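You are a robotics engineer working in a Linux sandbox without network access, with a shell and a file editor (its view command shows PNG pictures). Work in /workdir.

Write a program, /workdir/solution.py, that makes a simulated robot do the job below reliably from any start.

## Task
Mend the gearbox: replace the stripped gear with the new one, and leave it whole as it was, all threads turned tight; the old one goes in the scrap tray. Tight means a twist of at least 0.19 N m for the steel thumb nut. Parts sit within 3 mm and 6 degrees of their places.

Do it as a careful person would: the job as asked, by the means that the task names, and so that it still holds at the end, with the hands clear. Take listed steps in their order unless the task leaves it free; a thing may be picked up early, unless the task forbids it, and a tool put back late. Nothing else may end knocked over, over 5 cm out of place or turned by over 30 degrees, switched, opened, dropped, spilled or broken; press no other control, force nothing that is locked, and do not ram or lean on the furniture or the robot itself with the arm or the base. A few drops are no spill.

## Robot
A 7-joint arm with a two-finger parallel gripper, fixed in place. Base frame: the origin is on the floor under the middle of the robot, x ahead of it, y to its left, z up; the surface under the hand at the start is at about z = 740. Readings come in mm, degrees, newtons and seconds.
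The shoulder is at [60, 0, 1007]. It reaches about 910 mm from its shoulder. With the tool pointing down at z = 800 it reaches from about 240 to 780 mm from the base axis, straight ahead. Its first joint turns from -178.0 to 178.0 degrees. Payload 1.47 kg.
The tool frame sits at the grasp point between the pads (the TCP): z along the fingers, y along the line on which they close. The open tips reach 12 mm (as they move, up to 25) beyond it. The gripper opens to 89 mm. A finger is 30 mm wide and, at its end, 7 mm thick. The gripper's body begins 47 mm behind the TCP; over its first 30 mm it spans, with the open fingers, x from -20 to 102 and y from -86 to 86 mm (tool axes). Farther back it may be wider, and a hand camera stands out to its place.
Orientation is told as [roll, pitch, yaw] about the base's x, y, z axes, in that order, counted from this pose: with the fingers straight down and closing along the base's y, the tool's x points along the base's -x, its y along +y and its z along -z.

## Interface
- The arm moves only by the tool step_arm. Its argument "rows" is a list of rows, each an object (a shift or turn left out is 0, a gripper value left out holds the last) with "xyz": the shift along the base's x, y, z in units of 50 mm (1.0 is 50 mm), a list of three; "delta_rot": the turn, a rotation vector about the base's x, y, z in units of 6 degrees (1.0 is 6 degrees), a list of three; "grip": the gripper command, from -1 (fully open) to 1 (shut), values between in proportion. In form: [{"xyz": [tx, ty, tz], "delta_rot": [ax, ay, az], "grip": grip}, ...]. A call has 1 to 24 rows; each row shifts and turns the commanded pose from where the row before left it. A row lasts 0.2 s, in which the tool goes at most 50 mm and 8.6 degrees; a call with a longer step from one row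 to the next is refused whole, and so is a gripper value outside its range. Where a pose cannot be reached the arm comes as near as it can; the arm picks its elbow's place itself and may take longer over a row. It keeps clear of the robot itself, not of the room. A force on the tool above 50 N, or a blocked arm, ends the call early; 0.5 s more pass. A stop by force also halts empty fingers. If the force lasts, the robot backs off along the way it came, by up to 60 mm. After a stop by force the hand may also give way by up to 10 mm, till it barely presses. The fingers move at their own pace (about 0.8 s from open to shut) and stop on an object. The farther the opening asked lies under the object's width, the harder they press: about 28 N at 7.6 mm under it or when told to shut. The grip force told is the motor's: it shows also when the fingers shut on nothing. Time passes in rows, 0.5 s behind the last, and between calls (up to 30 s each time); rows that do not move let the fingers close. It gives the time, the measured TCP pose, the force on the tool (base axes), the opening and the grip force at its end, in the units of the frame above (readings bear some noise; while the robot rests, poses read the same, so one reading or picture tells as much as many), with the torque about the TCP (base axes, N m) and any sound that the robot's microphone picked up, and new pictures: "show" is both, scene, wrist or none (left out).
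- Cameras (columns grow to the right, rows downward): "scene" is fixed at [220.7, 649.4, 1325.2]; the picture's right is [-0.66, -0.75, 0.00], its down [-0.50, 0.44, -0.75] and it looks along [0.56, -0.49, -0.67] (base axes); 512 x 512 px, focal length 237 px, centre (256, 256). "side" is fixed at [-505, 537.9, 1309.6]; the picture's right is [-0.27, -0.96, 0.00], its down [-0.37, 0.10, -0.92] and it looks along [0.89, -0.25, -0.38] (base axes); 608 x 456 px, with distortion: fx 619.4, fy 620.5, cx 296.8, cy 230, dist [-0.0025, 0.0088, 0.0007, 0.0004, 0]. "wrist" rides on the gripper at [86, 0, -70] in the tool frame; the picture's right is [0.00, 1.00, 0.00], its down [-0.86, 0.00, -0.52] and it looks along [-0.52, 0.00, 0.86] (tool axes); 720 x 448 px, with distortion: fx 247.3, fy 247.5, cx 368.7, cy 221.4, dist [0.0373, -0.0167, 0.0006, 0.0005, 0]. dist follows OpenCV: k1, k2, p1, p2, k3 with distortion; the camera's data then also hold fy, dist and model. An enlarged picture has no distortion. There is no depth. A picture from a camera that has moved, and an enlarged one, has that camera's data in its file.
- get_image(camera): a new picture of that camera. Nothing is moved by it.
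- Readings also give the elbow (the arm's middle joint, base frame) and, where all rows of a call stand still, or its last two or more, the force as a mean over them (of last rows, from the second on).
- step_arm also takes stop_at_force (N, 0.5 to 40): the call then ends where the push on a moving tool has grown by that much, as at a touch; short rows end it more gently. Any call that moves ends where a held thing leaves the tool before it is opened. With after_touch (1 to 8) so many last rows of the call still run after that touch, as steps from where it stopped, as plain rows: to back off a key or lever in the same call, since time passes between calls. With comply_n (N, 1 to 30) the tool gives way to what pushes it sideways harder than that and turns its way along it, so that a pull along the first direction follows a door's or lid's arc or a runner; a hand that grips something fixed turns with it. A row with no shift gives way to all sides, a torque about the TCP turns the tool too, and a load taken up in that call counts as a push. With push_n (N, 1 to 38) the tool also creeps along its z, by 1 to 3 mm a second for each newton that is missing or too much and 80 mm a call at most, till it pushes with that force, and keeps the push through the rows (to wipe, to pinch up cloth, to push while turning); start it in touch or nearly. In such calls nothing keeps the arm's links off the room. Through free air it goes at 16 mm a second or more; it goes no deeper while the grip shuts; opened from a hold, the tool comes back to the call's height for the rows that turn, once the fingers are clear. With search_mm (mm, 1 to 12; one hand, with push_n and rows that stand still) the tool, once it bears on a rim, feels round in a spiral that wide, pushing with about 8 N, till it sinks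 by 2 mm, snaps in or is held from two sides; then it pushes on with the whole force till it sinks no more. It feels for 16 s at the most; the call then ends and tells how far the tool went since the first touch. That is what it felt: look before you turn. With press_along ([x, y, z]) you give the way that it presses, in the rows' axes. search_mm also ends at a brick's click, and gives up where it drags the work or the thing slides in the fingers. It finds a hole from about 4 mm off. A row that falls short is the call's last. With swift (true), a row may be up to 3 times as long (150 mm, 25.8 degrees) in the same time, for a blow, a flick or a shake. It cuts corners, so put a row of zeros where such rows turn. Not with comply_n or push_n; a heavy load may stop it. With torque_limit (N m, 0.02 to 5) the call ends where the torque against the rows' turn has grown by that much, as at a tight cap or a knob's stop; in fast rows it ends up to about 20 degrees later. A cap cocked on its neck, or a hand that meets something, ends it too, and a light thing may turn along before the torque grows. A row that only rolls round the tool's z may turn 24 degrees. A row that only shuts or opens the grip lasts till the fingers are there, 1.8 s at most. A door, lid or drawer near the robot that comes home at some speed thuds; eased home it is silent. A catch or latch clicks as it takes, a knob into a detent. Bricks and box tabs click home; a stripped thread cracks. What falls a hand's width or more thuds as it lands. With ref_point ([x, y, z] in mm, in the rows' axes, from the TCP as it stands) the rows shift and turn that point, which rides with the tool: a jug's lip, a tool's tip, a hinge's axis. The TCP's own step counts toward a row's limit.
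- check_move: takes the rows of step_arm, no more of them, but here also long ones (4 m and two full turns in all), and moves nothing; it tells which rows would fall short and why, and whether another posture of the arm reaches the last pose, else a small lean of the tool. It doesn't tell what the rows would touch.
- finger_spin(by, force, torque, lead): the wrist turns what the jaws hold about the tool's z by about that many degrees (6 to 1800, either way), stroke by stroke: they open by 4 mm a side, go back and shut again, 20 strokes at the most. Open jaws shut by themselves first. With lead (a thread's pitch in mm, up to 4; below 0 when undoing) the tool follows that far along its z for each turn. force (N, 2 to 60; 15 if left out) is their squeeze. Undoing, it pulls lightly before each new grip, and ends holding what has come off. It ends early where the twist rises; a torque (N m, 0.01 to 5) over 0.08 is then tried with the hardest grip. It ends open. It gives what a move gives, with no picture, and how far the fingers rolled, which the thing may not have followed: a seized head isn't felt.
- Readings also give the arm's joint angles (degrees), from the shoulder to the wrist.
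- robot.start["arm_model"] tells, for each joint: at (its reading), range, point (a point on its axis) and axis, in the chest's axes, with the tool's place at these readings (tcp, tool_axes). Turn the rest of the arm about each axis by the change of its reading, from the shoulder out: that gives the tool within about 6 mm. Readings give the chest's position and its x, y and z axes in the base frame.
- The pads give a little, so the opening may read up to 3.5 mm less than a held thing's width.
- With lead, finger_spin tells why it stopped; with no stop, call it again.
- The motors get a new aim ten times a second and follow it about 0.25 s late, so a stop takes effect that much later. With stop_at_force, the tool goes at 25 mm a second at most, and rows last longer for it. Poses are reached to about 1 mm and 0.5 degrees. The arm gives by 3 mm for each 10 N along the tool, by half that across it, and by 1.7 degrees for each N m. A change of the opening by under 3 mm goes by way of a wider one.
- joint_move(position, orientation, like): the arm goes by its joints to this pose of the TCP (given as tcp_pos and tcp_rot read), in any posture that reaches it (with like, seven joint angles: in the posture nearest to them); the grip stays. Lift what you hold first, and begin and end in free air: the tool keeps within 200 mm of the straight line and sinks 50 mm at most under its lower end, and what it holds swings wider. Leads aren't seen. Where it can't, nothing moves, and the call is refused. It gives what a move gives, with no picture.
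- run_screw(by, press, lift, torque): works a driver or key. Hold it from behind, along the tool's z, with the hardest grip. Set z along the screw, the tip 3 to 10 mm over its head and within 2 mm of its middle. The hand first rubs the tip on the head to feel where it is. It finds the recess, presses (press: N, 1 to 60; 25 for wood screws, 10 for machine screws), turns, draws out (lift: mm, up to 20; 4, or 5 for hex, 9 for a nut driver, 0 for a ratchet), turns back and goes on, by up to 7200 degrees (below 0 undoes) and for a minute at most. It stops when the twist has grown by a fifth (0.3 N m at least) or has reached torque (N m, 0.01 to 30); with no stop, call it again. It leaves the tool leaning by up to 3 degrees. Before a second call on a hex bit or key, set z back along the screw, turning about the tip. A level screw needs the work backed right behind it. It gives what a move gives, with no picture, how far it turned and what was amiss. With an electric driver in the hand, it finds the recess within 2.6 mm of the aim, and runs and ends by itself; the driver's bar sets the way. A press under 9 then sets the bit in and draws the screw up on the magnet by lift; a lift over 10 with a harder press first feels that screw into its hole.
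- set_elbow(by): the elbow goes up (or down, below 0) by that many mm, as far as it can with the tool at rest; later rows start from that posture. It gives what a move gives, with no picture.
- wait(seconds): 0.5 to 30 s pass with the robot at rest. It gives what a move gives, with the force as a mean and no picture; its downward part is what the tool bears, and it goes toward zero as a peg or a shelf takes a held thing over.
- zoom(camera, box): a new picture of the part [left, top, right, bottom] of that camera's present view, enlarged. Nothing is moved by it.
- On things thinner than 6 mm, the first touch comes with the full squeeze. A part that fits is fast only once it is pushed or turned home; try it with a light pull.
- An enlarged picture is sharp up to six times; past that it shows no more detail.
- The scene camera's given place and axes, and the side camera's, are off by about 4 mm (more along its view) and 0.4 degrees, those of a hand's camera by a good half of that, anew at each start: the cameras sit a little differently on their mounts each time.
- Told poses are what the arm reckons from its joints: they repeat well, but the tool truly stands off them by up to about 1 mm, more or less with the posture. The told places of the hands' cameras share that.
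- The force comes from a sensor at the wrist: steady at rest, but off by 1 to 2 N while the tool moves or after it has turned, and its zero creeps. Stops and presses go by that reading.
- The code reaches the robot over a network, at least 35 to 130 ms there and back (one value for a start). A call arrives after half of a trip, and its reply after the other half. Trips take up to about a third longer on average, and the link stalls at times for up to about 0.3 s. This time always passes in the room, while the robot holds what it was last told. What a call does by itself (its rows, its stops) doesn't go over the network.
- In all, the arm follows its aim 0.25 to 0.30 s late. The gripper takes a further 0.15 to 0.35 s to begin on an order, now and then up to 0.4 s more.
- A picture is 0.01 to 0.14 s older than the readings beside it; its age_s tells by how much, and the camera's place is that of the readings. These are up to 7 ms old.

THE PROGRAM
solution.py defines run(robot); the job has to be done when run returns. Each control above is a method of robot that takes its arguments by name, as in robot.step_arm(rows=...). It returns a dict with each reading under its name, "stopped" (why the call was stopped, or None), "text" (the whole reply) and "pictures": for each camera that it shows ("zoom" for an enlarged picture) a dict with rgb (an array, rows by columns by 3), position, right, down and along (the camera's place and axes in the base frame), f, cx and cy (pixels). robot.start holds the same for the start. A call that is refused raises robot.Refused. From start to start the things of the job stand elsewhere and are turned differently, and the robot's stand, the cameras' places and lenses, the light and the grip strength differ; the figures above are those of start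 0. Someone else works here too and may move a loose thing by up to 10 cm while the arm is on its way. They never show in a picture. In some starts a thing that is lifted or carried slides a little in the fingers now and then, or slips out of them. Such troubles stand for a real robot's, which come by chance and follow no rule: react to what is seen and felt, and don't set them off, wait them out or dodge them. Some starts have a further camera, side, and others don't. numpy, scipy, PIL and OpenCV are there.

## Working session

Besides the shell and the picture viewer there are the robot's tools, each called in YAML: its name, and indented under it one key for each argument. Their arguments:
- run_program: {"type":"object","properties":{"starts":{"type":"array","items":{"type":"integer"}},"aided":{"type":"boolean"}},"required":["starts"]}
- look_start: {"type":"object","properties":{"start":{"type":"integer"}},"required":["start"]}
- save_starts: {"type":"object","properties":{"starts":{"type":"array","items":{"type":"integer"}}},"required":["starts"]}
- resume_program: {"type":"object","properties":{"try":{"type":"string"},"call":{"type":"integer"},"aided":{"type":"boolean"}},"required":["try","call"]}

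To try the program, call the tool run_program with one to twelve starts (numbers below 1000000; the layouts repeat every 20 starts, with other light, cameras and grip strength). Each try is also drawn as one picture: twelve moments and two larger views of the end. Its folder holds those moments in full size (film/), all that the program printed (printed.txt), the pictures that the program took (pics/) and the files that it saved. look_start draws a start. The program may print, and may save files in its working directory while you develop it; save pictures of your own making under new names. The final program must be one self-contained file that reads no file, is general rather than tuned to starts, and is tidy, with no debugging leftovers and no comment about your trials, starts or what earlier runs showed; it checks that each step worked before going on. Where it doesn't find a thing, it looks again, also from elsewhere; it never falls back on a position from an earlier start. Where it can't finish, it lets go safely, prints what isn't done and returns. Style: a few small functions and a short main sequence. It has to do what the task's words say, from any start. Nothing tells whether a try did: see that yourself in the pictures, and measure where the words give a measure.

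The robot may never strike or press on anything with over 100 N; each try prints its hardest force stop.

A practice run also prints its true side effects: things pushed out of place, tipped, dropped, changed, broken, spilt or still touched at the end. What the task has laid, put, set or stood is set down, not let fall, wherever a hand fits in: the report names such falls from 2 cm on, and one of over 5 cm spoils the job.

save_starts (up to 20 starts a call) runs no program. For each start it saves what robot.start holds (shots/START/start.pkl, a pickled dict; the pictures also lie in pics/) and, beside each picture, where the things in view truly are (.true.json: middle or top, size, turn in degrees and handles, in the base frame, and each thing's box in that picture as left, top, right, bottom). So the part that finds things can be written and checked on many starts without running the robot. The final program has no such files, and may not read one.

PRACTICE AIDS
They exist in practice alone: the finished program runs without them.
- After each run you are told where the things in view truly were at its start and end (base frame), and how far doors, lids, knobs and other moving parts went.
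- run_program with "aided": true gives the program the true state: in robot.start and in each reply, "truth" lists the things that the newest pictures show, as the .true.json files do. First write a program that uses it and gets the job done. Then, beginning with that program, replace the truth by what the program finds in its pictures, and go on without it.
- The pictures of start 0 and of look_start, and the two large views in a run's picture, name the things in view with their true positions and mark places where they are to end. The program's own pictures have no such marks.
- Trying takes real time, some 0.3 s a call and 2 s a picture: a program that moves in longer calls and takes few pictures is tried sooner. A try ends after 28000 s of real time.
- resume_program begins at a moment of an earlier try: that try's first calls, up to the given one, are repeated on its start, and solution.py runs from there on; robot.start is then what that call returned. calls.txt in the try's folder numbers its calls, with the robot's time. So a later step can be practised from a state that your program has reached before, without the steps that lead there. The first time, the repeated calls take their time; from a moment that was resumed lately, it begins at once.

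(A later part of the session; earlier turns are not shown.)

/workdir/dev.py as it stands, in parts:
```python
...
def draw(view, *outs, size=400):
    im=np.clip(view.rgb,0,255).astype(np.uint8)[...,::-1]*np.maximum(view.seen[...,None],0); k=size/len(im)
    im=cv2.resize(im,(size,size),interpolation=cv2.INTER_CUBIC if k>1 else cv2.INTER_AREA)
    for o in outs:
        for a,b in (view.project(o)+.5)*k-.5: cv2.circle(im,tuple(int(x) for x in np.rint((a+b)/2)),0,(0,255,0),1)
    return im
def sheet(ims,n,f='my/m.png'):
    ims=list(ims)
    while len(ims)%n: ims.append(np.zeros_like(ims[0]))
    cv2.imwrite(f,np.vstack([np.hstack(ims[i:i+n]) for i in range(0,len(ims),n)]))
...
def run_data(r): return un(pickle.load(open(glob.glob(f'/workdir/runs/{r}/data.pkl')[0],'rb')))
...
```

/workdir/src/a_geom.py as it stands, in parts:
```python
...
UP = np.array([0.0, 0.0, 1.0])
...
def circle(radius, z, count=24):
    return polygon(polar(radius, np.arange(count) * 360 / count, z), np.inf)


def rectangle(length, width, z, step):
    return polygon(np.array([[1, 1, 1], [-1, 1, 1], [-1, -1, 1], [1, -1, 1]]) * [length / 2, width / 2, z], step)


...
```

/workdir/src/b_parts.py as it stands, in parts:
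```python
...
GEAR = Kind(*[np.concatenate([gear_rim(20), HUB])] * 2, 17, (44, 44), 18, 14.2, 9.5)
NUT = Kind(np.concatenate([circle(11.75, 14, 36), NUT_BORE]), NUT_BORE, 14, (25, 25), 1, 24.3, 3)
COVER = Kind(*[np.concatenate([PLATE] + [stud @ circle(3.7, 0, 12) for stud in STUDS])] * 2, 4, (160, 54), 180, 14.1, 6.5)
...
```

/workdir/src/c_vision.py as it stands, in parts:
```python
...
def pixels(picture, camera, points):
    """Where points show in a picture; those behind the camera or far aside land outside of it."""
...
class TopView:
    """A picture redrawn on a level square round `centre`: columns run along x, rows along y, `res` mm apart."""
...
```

run_program:
  starts: [3,7,6]

```text
start 3: the program ran to its end; ended at 295 s after 155 calls; force stops 0; side effects: gb cover is still touched; picture: runs/008_start3/film.png
truly, at the start (base frame, mm): gearbox housing middle [447.0, 269.0, 784.0], turned -73.0 degrees; brass pinion middle [429.0, 310.0, 796.0], turned -73.0 degrees; large gear middle [451.0, 236.0, 796.0], turned -73.0 degrees; new gear middle [530.0, 138.0, 759.0], turned 15.0 degrees; gear cover middle [442.0, 267.0, 815.0], turned -73.0 degrees; steel thumb nut middle [422.0, 334.0, 817.0], turned -73.0 degrees; steel thumb nut middle [462.0, 201.0, 817.0], turned -73.0 degrees; stripped gear middle [439.0, 279.0, 796.0], turned -73.0 degrees; scrap top [351.0, 432.0, 755.0], turned -46.0 degrees; scrap tray middle [351.0, 432.0, 765.0], turned -46.0 degrees; brown work mat middle [453.0, 246.0, 745.0], turned -46.0 degrees
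truly, at the end (base frame, mm): gearbox housing middle [447.0, 269.0, 784.0], turned -73.0 degrees; brass pinion middle [429.0, 310.0, 796.0], turned -73.0 degrees; large gear middle [451.0, 236.0, 796.0], turned -73.0 degrees; new gear middle [438.0, 279.0, 796.0], turned 125.0 degrees; gear cover middle [330.0, 300.0, 774.0], turned -62.0 degrees; steel thumb nut middle [340.0, 292.0, 758.0], turned 56.0 degrees; steel thumb nut middle [556.0, 228.0, 758.0], turned 59.0 degrees; stripped gear middle [353.0, 431.0, 763.0], turned -53.0 degrees; scrap top [351.0, 432.0, 755.0], turned -46.0 degrees; scrap tray middle [351.0, 432.0, 765.0], turned -46.0 degrees; brown work mat middle [453.0, 246.0, 745.0], turned -46.0 degrees; gearbox leaflet middle [684.0, 448.0, 873.0], turned -62.0 degrees; red t-shirt middle [312.0, 731.0, 779.0], its own corners (two of the hem, then the upper outer ends) [[373.0, 707.0, 745.0], [304.0, 709.0, 745.0], [245.0, 815.0, 745.0], [323.0, 777.0, 745.0]], the middle of its top edge [314.0, 755.0, 823.0], 17% lying open; white basket middle [290.0, 735.0, 770.0], turned -45.0 degrees
fit the cover: the cover has slid in the fingers
fit the cover: there is no room for the cover
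Not done: fit the cover; start the first nut; tighten the first nut; start the second nut; tighten the second nut

start 7: the program ran to its end; ended at 309 s after 164 calls; force stops 0; side effects: none; picture: runs/008_start7/film.png
truly, at the start (base frame, mm): gearbox housing middle [396.0, 304.0, 784.0], turned -47.0 degrees; brass pinion middle [362.0, 332.0, 796.0], turned -47.0 degrees; large gear middle [414.0, 276.0, 796.0], turned -47.0 degrees; new gear middle [552.0, 258.0, 758.0], turned 3.0 degrees; gear cover middle [392.0, 300.0, 815.0], turned -47.0 degrees; steel thumb nut middle [345.0, 351.0, 817.0], turned -47.0 degrees; steel thumb nut middle [439.0, 250.0, 817.0], turned -47.0 degrees; stripped gear middle [385.0, 309.0, 796.0], turned -47.0 degrees; scrap top [266.0, 429.0, 755.0], turned -43.0 degrees; brown work mat middle [378.0, 248.0, 745.0], turned -43.0 degrees; gearbox leaflet middle [652.0, 436.0, 873.0], turned -53.0 degrees
truly, at the end (base frame, mm): gearbox housing middle [396.0, 304.0, 784.0], turned -47.0 degrees; brass pinion middle [362.0, 332.0, 796.0], turned -47.0 degrees; large gear middle [414.0, 276.0, 796.0], turned -47.0 degrees; gear cover middle [392.0, 300.0, 815.0], turned -47.0 degrees; steel thumb nut middle [264.0, 306.0, 758.0], turned 79.0 degrees; steel thumb nut middle [498.0, 198.0, 758.0], turned 72.0 degrees; stripped gear middle [267.0, 430.0, 763.0], turned -25.0 degrees; scrap top [266.0, 429.0, 755.0], turned -43.0 degrees; brown work mat middle [378.0, 248.0, 745.0], turned -43.0 degrees; scrap tray middle [266.0, 429.0, 765.0], turned -43.0 degrees; gearbox leaflet middle [652.0, 436.0, 873.0], turned -53.0 degrees
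fit the cover: the cover is not seated
fit the cover: the gears do not show
Not done: fit the cover; start the first nut; tighten the first nut; start the second nut; tighten the second nut

start 6: the program ran to its end; ended at 305 s after 166 calls; force stops 0; side effects: none; picture: runs/008_start6/film.png
truly, at the start (base frame, mm): gearbox housing middle [473.0, 355.0, 784.0], turned -102.0 degrees; brass pinion middle [476.0, 399.0, 796.0], turned -102.0 degrees; large gear middle [460.0, 324.0, 796.0], turned -102.0 degrees; new gear middle [564.0, 531.0, 748.0], turned 42.0 degrees; gear cover middle [467.0, 356.0, 815.0], turned -102.0 degrees; steel thumb nut middle [481.0, 423.0, 817.0], turned -102.0 degrees; steel thumb nut middle [453.0, 288.0, 817.0], turned -102.0 degrees; stripped gear middle [471.0, 367.0, 796.0], turned -102.0 degrees; scrap top [406.0, 528.0, 755.0], turned 102.0 degrees; scrap tray middle [406.0, 528.0, 765.0], turned 102.0 degrees; brown work mat middle [459.0, 377.0, 745.0], turned -48.0 degrees
truly, at the end (base frame, mm): gearbox housing middle [473.0, 355.0, 784.0], turned -102.0 degrees; brass pinion middle [476.0, 399.0, 796.0], turned -102.0 degrees; large gear middle [460.0, 324.0, 796.0], turned -102.0 degrees; new gear middle [469.0, 368.0, 796.0], turned -68.0 degrees; gear cover middle [468.0, 357.0, 815.0], turned -102.0 degrees; steel thumb nut middle [382.0, 417.0, 758.0], turned 34.0 degrees; steel thumb nut middle [537.0, 254.0, 758.0], turned 16.0 degrees; stripped gear middle [407.0, 528.0, 763.0], turned -84.0 degrees; scrap top [406.0, 528.0, 755.0], turned 102.0 degrees; brown work mat middle [459.0, 377.0, 745.0], turned -48.0 degrees; scrap tray middle [406.0, 528.0, 765.0],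 turned 102.0 degrees; gearbox leaflet middle [677.0, 672.0, 873.0], turned -56.0 degrees
fit the cover: the cover is not seated
fit the cover: the gears do not show
Not done: fit the cover; start the first nut; tighten the first nut; start the second nut; tighten the second nut
```

```bash
cd /workdir; sed -n '/take off the cover/,$p' runs/008_start3/log.txt | cut -c1-170; for s in 7 6; do echo $s; grep '^    ' runs/008_start$s/log.txt | grep -v -e '->' | cut -c5-130; done
```

```text
    ===== take off the cover after call 78
79 t185 442.2 267.1 877.4 | 0.1 0.0 -73.5 F 0.3 -0.1 0.1 Mz 0.0 w 60.0 0 q7 -66
    sees cover [441.26 266.36 802.72] [-0.23 -0.84 -2.38] tilt 1.1 score 0.77
81 t186 441.7 266.0 877.5 | 0.1 0.0 -73.5 F 0.4 0.1 0.1 Mz 0.0 w 60.0 0 q7 -66
    sees cover [441.27 266.48 802.99] [0.01 0.12 0.27] tilt 1.2 score 0.76
83 t188 440.9 266.3 856.3 | 0.1 0.0 -73.5 F 0.4 0.1 0.1 Mz -0.01 w 24.9 0 q7 -64
84 t190 441.8 266.8 835.0 | 0.1 0.0 -73.5 F 0.1 0.4 2.0 Mz 0.0 w 24.9 0 q7 -61 stop_a=5
85 t192 441.7 266.3 835.2 | 0.2 0.0 -73.5 F -0.1 0.1 2.7 Mz 0.0 w 14.1 26 q7 -61
86 t194 441.0 266.8 854.4 | 0.2 -0.1 -73.4 F -0.1 0.0 -0.1 Mz -0.01 w 14.1 26 q7 -64 stop_a=10
87 t197 600.2 92.4 816.6 | 0.3 0.9 -133.6 F 0.3 0.0 -0.2 Mz 0.01 w 14.1 26 q7 -26
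    grasp cover [0.08 0.52 1.57] slant 3.17 score 0.85 False
      -> [ -0.25   0.05 -30.65] 0.01
89 t199 601.1 91.8 814.4 | -2.6 0.1 -133.5 F 0.3 0.2 -0.4 Mz 0.0 w 14.1 26 q7 -28
90 t201 600.9 91.6 786.3 | -2.6 0.1 -133.5 F 0.1 0.1 -0.4 Mz 0.02 w 14.1 26 q7 -27 stop_a=4
91 t203 601.6 91.7 781.2 | -2.6 0.0 -133.5 F -0.3 0.0 0.4 Mz -0.03 w 14.1 26 q7 -26 stop_a=4 TOUCH
    lower [ 0.29 -0.31  0.49]
92 t204 601.6 91.7 781.2 | -2.6 0.0 -133.5 F -0.1 0.0 0.1 Mz -0.02 w 24.0 0 q7 -26
93 t205 601.1 91.6 801.4 | -2.6 0.0 -133.5 F 0.0 -0.1 -0.1 Mz -0.01 w 24.0 0 q7 -27
94 t207 601.5 91.9 877.4 | -0.2 0.0 -133.5 F 0.1 -0.1 -0.1 Mz -0.01 w 60.0 0 q7 -28
    sees cover [601.28  93.04 750.4 ] [ 0.49  0.24 -0.19] tilt 0.07 score 0.93
    ===== lay the stripped gear in the scrap tray after call 95
96 t211 402.4 255.8 876.9 | -0.1 0.0 -163.1 F 0.0 0.0 -0.1 Mz -0.01 w 60.0 0 q7 19
    phases [9.01 9.04] 0.8 [-0.27 -0.08  0.  ] -0.04
98 t213 438.3 277.8 877.0 | -0.1 -0.1 -168.9 F -0.2 0.0 -0.2 Mz -0.01 w 60.0 0 q7 30
    sees stripped gear [437.69 277.92 786.91] [-0.22 -0.22 -0.19] tilt 0.06 score 0.87
100 t214 436.6 278.6 843.4 | -0.1 0.1 -169.2 F 0.0 0.3 0.1 Mz -0.01 w 24.9 0 q7 33
    off [-1.1  0.7  0. ] [ 0.12 -0.08  0.09]
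101 t216 437.8 278.0 822.0 | -0.2 0.1 -169.2 F -0.5 -0.8 2.0 Mz 0.0 w 24.9 0 q7 36 stop_a=5
102 t218 437.6 277.9 821.2 | -0.2 0.1 -169.2 F 0.0 0.2 0.5 Mz -0.01 w 14.1 26 q7 36
103 t220 437.0 277.7 841.4 | -0.2 0.1 -169.2 F -0.2 -0.2 -0.2 Mz 0.0 w 14.1 26 q7 34 stop_a=10
104 t222 304.2 422.1 917.2 | -0.2 0.1 -150.0 F 0.0 0.0 -0.5 Mz 0.0 w 14.1 26 q7 36
    sees scrap tray [350.39 432.4  748.78] [  6.85 -12.08  -1.32] tilt 2.26 score 0.86
106 t224 349.7 431.0 822.4 | -0.4 0.2 -149.7 F -0.2 0.3 -0.1 Mz 0.0 w 14.1 26 q7 42
    grasp stripped gear [0.14 0.32 0.14] slant 0.09 score 0.49 True
      -> [ -0.25   0.19 -34.29] 105.34
108 t227 350.0 431.0 794.7 | -0.4 0.1 -149.7 F 0.1 0.0 0.1 Mz 0.0 w 14.1 26 q7 44 stop_a=4
109 t229 350.3 431.4 788.4 | -0.4 0.2 -149.7 F 0.1 -0.1 0.3 Mz 0.0 w 14.1 26 q7 45 stop_a=4 TOUCH
    lower [-0.09  0.17  0.01]
110 t230 350.2 431.4 788.4 | -0.4 0.2 -149.7 F 0.1 0.2 0.0 Mz 0.0 w 24.0 0 q7 45
111 t232 350.1 431.0 808.7 | -0.4 0.2 -149.7 F -0.1 -0.1 -0.3 Mz -0.01 w 24.0 0 q7 43
112 t233 349.6 431.4 876.8 | -0.2 0.1 -149.8 F 0.0 0.1 -0.1 Mz 0.01 w 60.0 0 q7 38
    sees stripped gear [351.19 430.18 753.78] [ 0.6  -1.45 -0.34] tilt 0.07 score 0.9
    ===== fit the new gear after call 113
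114 t235 402.3 254.8 876.8 | -0.2 0.0 -163.2 F 0.0 0.2 -0.5 Mz 0.0 w 60.0 0 q7 19
    phases [8.99 8.83] 0.79 [0.09 0.3  0.  ] 0.0
116 t238 531.4 129.0 876.7 | 0.0 0.1 179.8 F 0.0 -0.1 -0.4 Mz 0.0 w 60.0 0 q7 20
    sees new gear [530.09 137.29 749.88] [-1.4   8.09 -0.22] tilt 0.07 score 0.94
118 t240 530.0 136.6 876.9 | 0.0 0.2 -174.3 F 0.3 0.0 -0.2 Mz 0.01 w 60.0 0 q7 16
    sees new gear [529.83 137.43 750.1 ] [-0.36  0.13  0.  ] tilt 0.03 score 0.98
120 t242 529.3 137.0 806.3 | -0.1 -0.1 -174.4 F 0.1 0.3 -0.2 Mz -0.01 w 24.9 0 q7 21
121 t244 529.5 137.4 784.1 | -0.1 -0.1 -174.5 F -0.2 0.2 0.2 Mz 0.02 w 24.9 0 q7 23 stop_a=5
122 t245 529.4 137.5 784.3 | -0.1 -0.1 -174.4 F 0.0 0.1 0.6 Mz -0.01 w 13.5 26 q7 23
123 t247 529.8 137.6 804.4 | 0.0 -0.1 -174.4 F 0.0 0.0 -0.1 Mz 0.0 w 13.5 26 q7 21 stop_a=10
124 t251 437.9 277.8 850.5 | -0.1 -0.1 -64.5 F -0.2 -0.4 0.0 Mz 0.02 w 13.2 26 q7 -68
    grasp new gear [0.07 0.28 0.15] slant 0.23 score 0.49 True
      -> [ -0.39  -0.13 -34.2 ] 177.05
126 t253 438.2 277.9 841.0 | -0.1 -0.1 -79.6 F -0.4 -0.2 -0.3 Mz 0.02 w 13.2 26 q7 -53
127 t257 438.2 277.5 821.2 | -0.1 -0.1 -79.6 F 0.3 -0.2 0.6 Mz 0.0 w 13.2 26 q7 -51 stop_a=4 TOUCH
    lower [-0.05 -0.65 -0.1 ]
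128 t258 438.1 277.4 821.1 | -0.1 -0.1 -79.6 F 0.4 -0.1 0.0 Mz -0.01 w 23.1 0 q7 -51
129 t259 437.9 277.5 841.0 | -0.1 -0.1 -79.6 F 0.3 -0.1 0.1 Mz 0.0 w 23.1 0 q7 -53
130 t260 438.2 278.0 877.6 | -0.1 -0.1 -79.6 F 0.1 -0.3 0.0 Mz -0.01 w 60.3 0 q7 -57
    sees new gear [437.92 278.1  787.3 ] [-0.03  0.32  0.3 ] tilt 0.13 score 0.92
    ===== fit the cover after call 131
132 t263 403.2 256.0 877.0 | 0.0 0.1 -163.2 F 0.5 -0.1 0.3 Mz -0.01 w 60.3 0 q7 19
    phases [8.98 8.82] 0.79 [-0.24 -0.24  0.  ] -0.04
134 t267 601.4 92.6 876.5 | -0.3 -0.1 -133.4 F 0.4 0.1 0.2 Mz 0.0 w 60.3 0 q7 -28
    sees cover [601.24  92.86 750.49] [ 0.09 -0.06  0.39] tilt 0.28 score 0.92
136 t269 601.3 92.9 876.7 | -0.2 -0.1 -133.4 F 0.5 0.0 0.2 Mz 0.0 w 60.3 0 q7 -28
    sees cover [601.21  92.7  750.49] [-0.01 -0.13  0.39] tilt 0.25 score 0.91
138 t271 601.2 93.3 803.7 | -0.3 -0.1 -133.4 F 0.4 -0.2 -0.2 Mz 0.0 w 25.2 0 q7 -25
139 t273 600.9 93.5 781.8 | -0.2 -0.1 -133.4 F -0.4 0.3 0.4 Mz 0.01 w 25.2 0 q7 -24 stop_a=5
140 t274 600.7 93.5 781.8 | -0.3 -0.1 -133.4 F -0.1 -0.1 0.1 Mz -0.01 w 14.1 26 q7 -24
141 t276 600.8 93.2 802.1 | -0.2 -0.1 -133.4 F 0.1 0.0 -0.3 Mz -0.01 w 14.1 26 q7 -25 stop_a=10
142 t280 439.5 267.7 859.9 | -0.2 0.1 -73.0 F -0.1 -0.3 -0.3 Mz 0.0 w 14.1 26 q7 -64
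    grasp cover [-5.98 -1.4  -2.07] slant 2.33 score 0.61 False
      -> [ -5.79  -0.28 -33.76] -0.11
    TROUBLE the cover has slid in the fingers
144 t282 331.7 295.5 817.8 | 1.9 0.1 -63.1 F -0.1 -0.1 -0.3 Mz 0.02 w 14.1 26 q7 -66
    grasp cover [ 6.78  0.26 -0.45] slant 1.25 score 0.88 True
      -> [  1.05  -0.12 -33.75] -0.19
146 t285 331.9 295.9 798.5 | 1.9 0.1 -63.1 F -0.7 0.0 1.0 Mz -0.02 w 14.1 25 q7 -60 stop_a=4 TOUCH
    lower [-0.44  1.34 14.67]
147 t286 329.0 299.6 817.9 | 2.1 0.2 -62.6 F 0.0 0.1 -0.8 Mz -0.01 w 14.1 26 q7 -66
    grasp cover [ 0.34 -0.1  -0.9 ] slant 0.94 score 0.87 True
      -> [  1.41  -0.36 -33.74] -0.25
149 t288 329.1 300.1 798.6 | 2.1 0.2 -62.7 F -0.4 0.1 0.6 Mz 0.0 w 14.1 26 q7 -59 stop_a=4 TOUCH
    lower [ 0.01 -0.47 14.76]
150 t290 329.0 300.6 817.7 | 2.1 0.2 -62.7 F 0.1 0.0 -0.5 Mz 0.0 w 14.1 26 q7 -65
    grasp cover [-0.73  0.29 -0.78] slant 1.4 score 0.85 True
      -> [  0.78  -0.12 -33.75] -0.09
152 t292 329.4 301.4 798.5 | 2.0 0.2 -62.2 F -0.4 -0.2 1.2 Mz 0.0 w 14.1 26 q7 -59 stop_a=4 TOUCH
    lower [ 0.26  0.4  14.66]
153 t293 328.8 299.7 817.9 | 2.0 0.2 -62.3 F 0.3 0.0 -0.2 Mz 0.01 w 14.1 26 q7 -66
    grasp cover [ 0.25  0.19 -0.92] slant 1.67 score 0.87 True
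      -> [  1.02  -0.04 -33.76] -0.08
155 t295 328.9 299.9 798.5 | 2.0 0.2 -62.3 F -0.6 -0.3 1.1 Mz 0.0 w 14.1 26 q7 -60 stop_a=4 TOUCH
    lower [-0.31 -0.41 14.66]
    TROUBLE there is no room for the cover
7
===== find the gearbox after call 0
calib [ 0.16  0.47  0.24 -0.07 -0.05 -0.69 -0.64  0.57  0.01] 8 0.05
touch -0.75 805.3
===== take off the first nut after call 20
nut [-0.1  -0.05  0.  ]
grasp thumb nut [0.9  0.05 0.18] slant 0.63 score 0.86 True
lower [ 0.37 -0.21 -0.4 ]
sees thumb nut [498.4  197.35 749.38] [-0.   -0.14 -0.52] tilt 0.39 score 0.82
===== take off the second nut after call 49
nut [0.07 0.06 0.  ]
grasp thumb nut [ 0.22 -0.3  -0.5 ] slant 0.53 score 0.86 True
lower [ 0.67 -0.51  0.4 ]
sees thumb nut [264.02 305.28 750.07] [ 0.56  0.09 -0.63] tilt 0.28 score 0.91
===== take off the cover after call 78
sees cover [392.29 299.39 803.8 ] [ 0.46 -0.42 -1.5 ] tilt 0.9 score 0.75
sees cover [392.24 299.43 803.93] [-0.05  0.04  0.12] tilt 0.84 score 0.74
grasp cover [ 0.51 -0.48  1.13] slant 2.35 score 0.88 True
lower [-0.21  1.02 -0.28]
off [ 0.6 -1.1 -0.3] [-0.  0. -0.]
sees cover [352.9  189.57 751.21] [ 0.01 -0.88  1.2 ] tilt 0.13 score 0.94
===== lay the stripped gear in the scrap tray after call 94
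phases [9.01 9.01] 0.84 [ 0.24 -0.09  0.  ] -0.01
sees stripped gear [383.95 307.79 786.9 ] [-0.25 -0.32 -0.4 ] tilt 0.1 score 0.86
off [ 0.5 -1.2  0.4] [0.42 0.05 0.16]
sees scrap tray [266.66 428.47 748.61] [10.87 -9.36 -1.69] tilt 0.16 score 0.87
grasp stripped gear [ 0.4  -0.12  0.46] slant 0.24 score 0.57 True
lower [ 0.7  -0.59 -0.4 ]
sees stripped gear [267.05 427.94 753.79] [-0.05  0.11 -0.11] tilt 0.12 score 0.91
===== fit the new gear after call 112
phases [9.03 9.02] 0.83 [-0.03 -0.13  0.  ] 0.0
sees new gear [549.65 255.23 749.25] [-4.18  0.41 -1.05] tilt 29.15 score 0.92
sees new gear [550.15 255.54 749.02] [ 0.5   0.31 -0.23] tilt 29.08 score 0.87
grasp new gear [-0.75 -0.54  0.1 ] slant 0.18 score 0.57 True
lower [-0.51  0.1  -0.32]
sees new gear [567.91 152.55 749.71] [ 0.39  0.   -0.27] tilt 0.16 score 0.94
sees new gear [567.96 152.58 749.56] [ 0.2   0.23 -0.74] tilt 0.12 score 0.93
grasp new gear [-0.04 -0.28  0.37] slant 0.64 score 0.45 True
lower [-0.34  0.02 -0.4 ]
sees new gear [384.05 308.04 786.98] [ 0.21 -0.05  0.08] tilt 0.05 score 0.95
===== fit the cover after call 144
phases [9.02 9.01] 0.83 [-0.01  0.12  0.  ] 0.01
off [0.9 0.1 0.8] [-0.07 -0.07  0.27]
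sees cover [353.63 188.63 751.32] [ 0.3  -0.48  1.02] tilt 0.43 score 0.91
sees cover [353.63 188.86 751.16] [ 0.24 -0.04  0.86] tilt 0.48 score 0.92
grasp cover [ 0.58  0.21 -0.1 ] slant 1.48 score 0.84 True
lower [ 0.35 -0.2  -0.  ]
sees cover [392.34 300.08 802.69] [-0.02  0.57 -2.61] tilt 1.48 score 0.74
TROUBLE the cover is not seated
phases [ 4.26 12.71] 0.15 [-0.02 -0.11  0.  ] 0.0
TROUBLE the gears do not show
6
===== find the gearbox after call 0
calib [-2.    2.76  0.07  0.01 -0.02  1.75 -3.27 -0.   -0.06] 8 0.1
touch 1.61 805.8
===== take off the first nut after call 20
nut [-0.33  0.17  0.  ]
grasp thumb nut [-0.21  0.13 -0.15] slant 0.18 score 0.88 True
lower [-0.1   0.78 -0.2 ]
sees thumb nut [382.89 417.74 749.75] [ 0.45  0.16 -0.85] tilt 0.12 score 0.91
===== take off the second nut after call 49
nut [0.19 0.07 0.  ]
grasp thumb nut [ 0.83 -0.11 -0.5 ] slant 0.34 score 0.78 True
lower [ 0.3  -0.12  0.4 ]
sees thumb nut [536.44 254.85 751.38] [0.07 0.5  0.18] tilt 0.57 score 0.83
===== take off the cover after call 78
sees cover [467.   356.56 803.42] [ 0.1  -0.06 -2.38] tilt 1.18 score 0.74
sees cover [466.89 356.53 803.21] [-0.11 -0.03 -0.21] tilt 1.32 score 0.76
grasp cover [-0.43  0.2   2.25] slant 2.89 score 0.88 False
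lower [ 0.51 -0.29  0.98]
sees cover [617.22 299.92 750.87] [-0.31  0.52 -0.9 ] tilt 0.45 score 0.93
===== lay the stripped gear in the scrap tray after call 95
phases [9.03 9.01] 0.8 [0.17 0.15 0.  ] -0.1
sees stripped gear [469.92 367.67 787.22] [ 0.39 -0.34 -0.58] tilt 0.16 score 0.87
sees scrap tray [405.74 529.16 749.66] [  0.82 -15.17  -1.14] tilt 0.27 score 0.86
grasp stripped gear [-0.22 -0.39  0.54] slant 0.29 score 0.5 True
lower [ 0.88  0.33 -0.48]
sees stripped gear [406.36 529.29 754.4 ] [-0.46 -0.22  0.08] tilt 0.14 score 0.91
===== fit the new gear after call 113
phases [8.95 8.99] 0.79 [0.16 0.15 0.  ] -0.03
sees new gear [563.91 531.84 739.37] [  1.     4.22 -11.43] tilt 0.19 score 0.96
off [-1.3  0.   0. ] [0.07 0.04 0.14]
sees new gear [564.29 531.8  739.54] [ 0.39 -0.05  0.17] tilt 0.24 score 0.97
off [-1.1 -0.8 -1. ] [-0.05 -0.13  0.14]
off [-1.4 -0.2 -0.1] [-0.04  0.3   0.25]
grasp new gear [-0.42 -0.92  0.86] slant 0.26 score 0.54 True
lower [-1.13 -0.47 -0.47]
sees new gear [309.55 487.83 750.4 ] [-0.46  0.46  0.08] tilt 0.19 score 0.97
sees new gear [309.5  487.72 750.36] [ 0.14 -0.04 -0.44] tilt 0.16 score 0.97
grasp new gear [ 0.08 -0.43  0.13] slant 0.38 score 0.48 True
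lower [ 0.55  0.   16.4 ]
search [-0.75 -0.4  -0.3 ]
sees new gear [469.29 367.93 787.38] [ 0.14 -0.05 -0.12] tilt 0.17 score 0.94
===== fit the cover after call 146
phases [8.93 9.  ] 0.77 [ 0.13 -0.15  0.  ] -0.01
sees cover [617.76 299.88 751.3 ] [ 0.57 -0.08  0.5 ] tilt 0.3 score 0.93
sees cover [617.73 299.88 751.16] [-0.15  0.18  0.36] tilt 0.36 score 0.93
grasp cover [-0.06  0.33  0.06] slant 0.77 score 0.74 True
lower [ 0.23  0.53 -0.2 ]
sees cover [467.36 356.66 803.6 ] [-0.18 -0.64 -2.01] tilt 1.04 score 0.74
TROUBLE the cover is not seated
phases [6.   3.36] 0.14 [-0.26 -0.36  0.  ] 0.11
TROUBLE the gears do not show
```

```bash
cd /workdir && cat > t10.py <<'E'
exec(open('dev.py').read())
ims=[]
for s in (3,6,7):
    D=run_data(f'008_start{s}')
    G=[g for g in D['grasp'] if g[0]=='cover'][:2]+[g for g in D['sees'] if g[0]=='cover'][:1]
    for n,p,g,r,pose,sc in G:
        ims.append(draw(TopView(p,g@(4*UP),100,0.4),pose@rectangle(160,54,4,1.5),size=480))
ims=[ (255*(i/255)**.7).astype(np.uint8) for i in ims]
sheet(ims,3)
E
python3 t10.py
```

```text
(no output)
```

View /workdir/my/m.png

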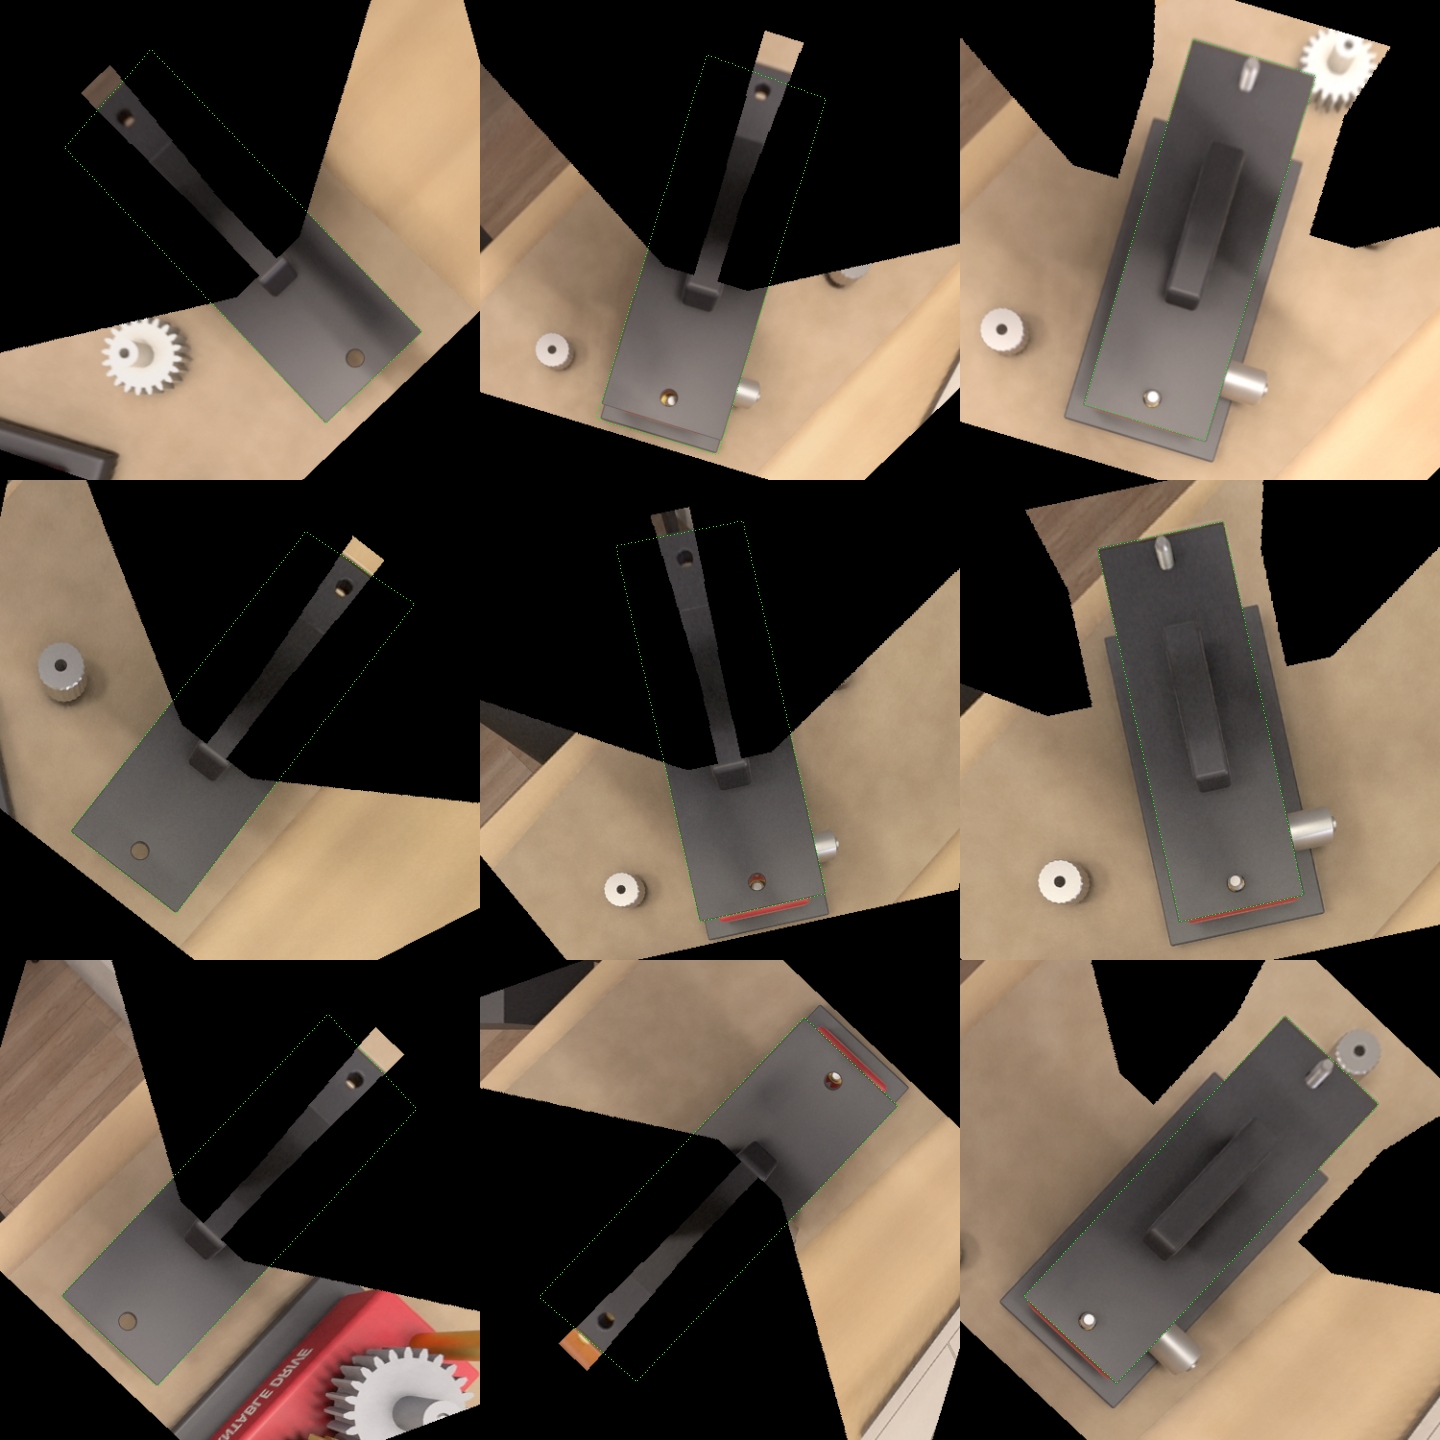

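```bash
cd /workdir && cat > t10.py <<'E'
exec(open('dev.py').read())
ims=[]
D=run_data(f'008_start6')
for n,p,g,r,pose,sc in D['grasp'][1:7]:
    im=(255*(p['rgb'][...,::-1]/255)**.6).astype(np.uint8).copy()
    cs,_=cv2.findContours(p['free'],cv2.RETR_LIST,cv2.CHAIN_APPROX_SIMPLE); cv2.drawContours(im,cs,-1,(0,0,255),1)
    k={'c':COVER,'t':NUT}.get(n[0],GEAR)
    for u in pixels(p,p['camera'],(pose@k.outline).mean(1)): cv2.circle(im,(int(u[0]),int(u[1])),1,(0,255,0),-1)
    c=np.zeros((450,720,3),np.uint8); f=min(450/im.shape[0],720/im.shape[1]); im=cv2.resize(im,None,fx=f,fy=f)[:450,:720]; c[:im.shape[0],:im.shape[1]]=im
    ims.append(cv2.resize(c,None,fx=.7,fy=.7,interpolation=cv2.INTER_AREA))
sheet(ims,3)
E
python3 t10.py
```

```text
(no output)
```

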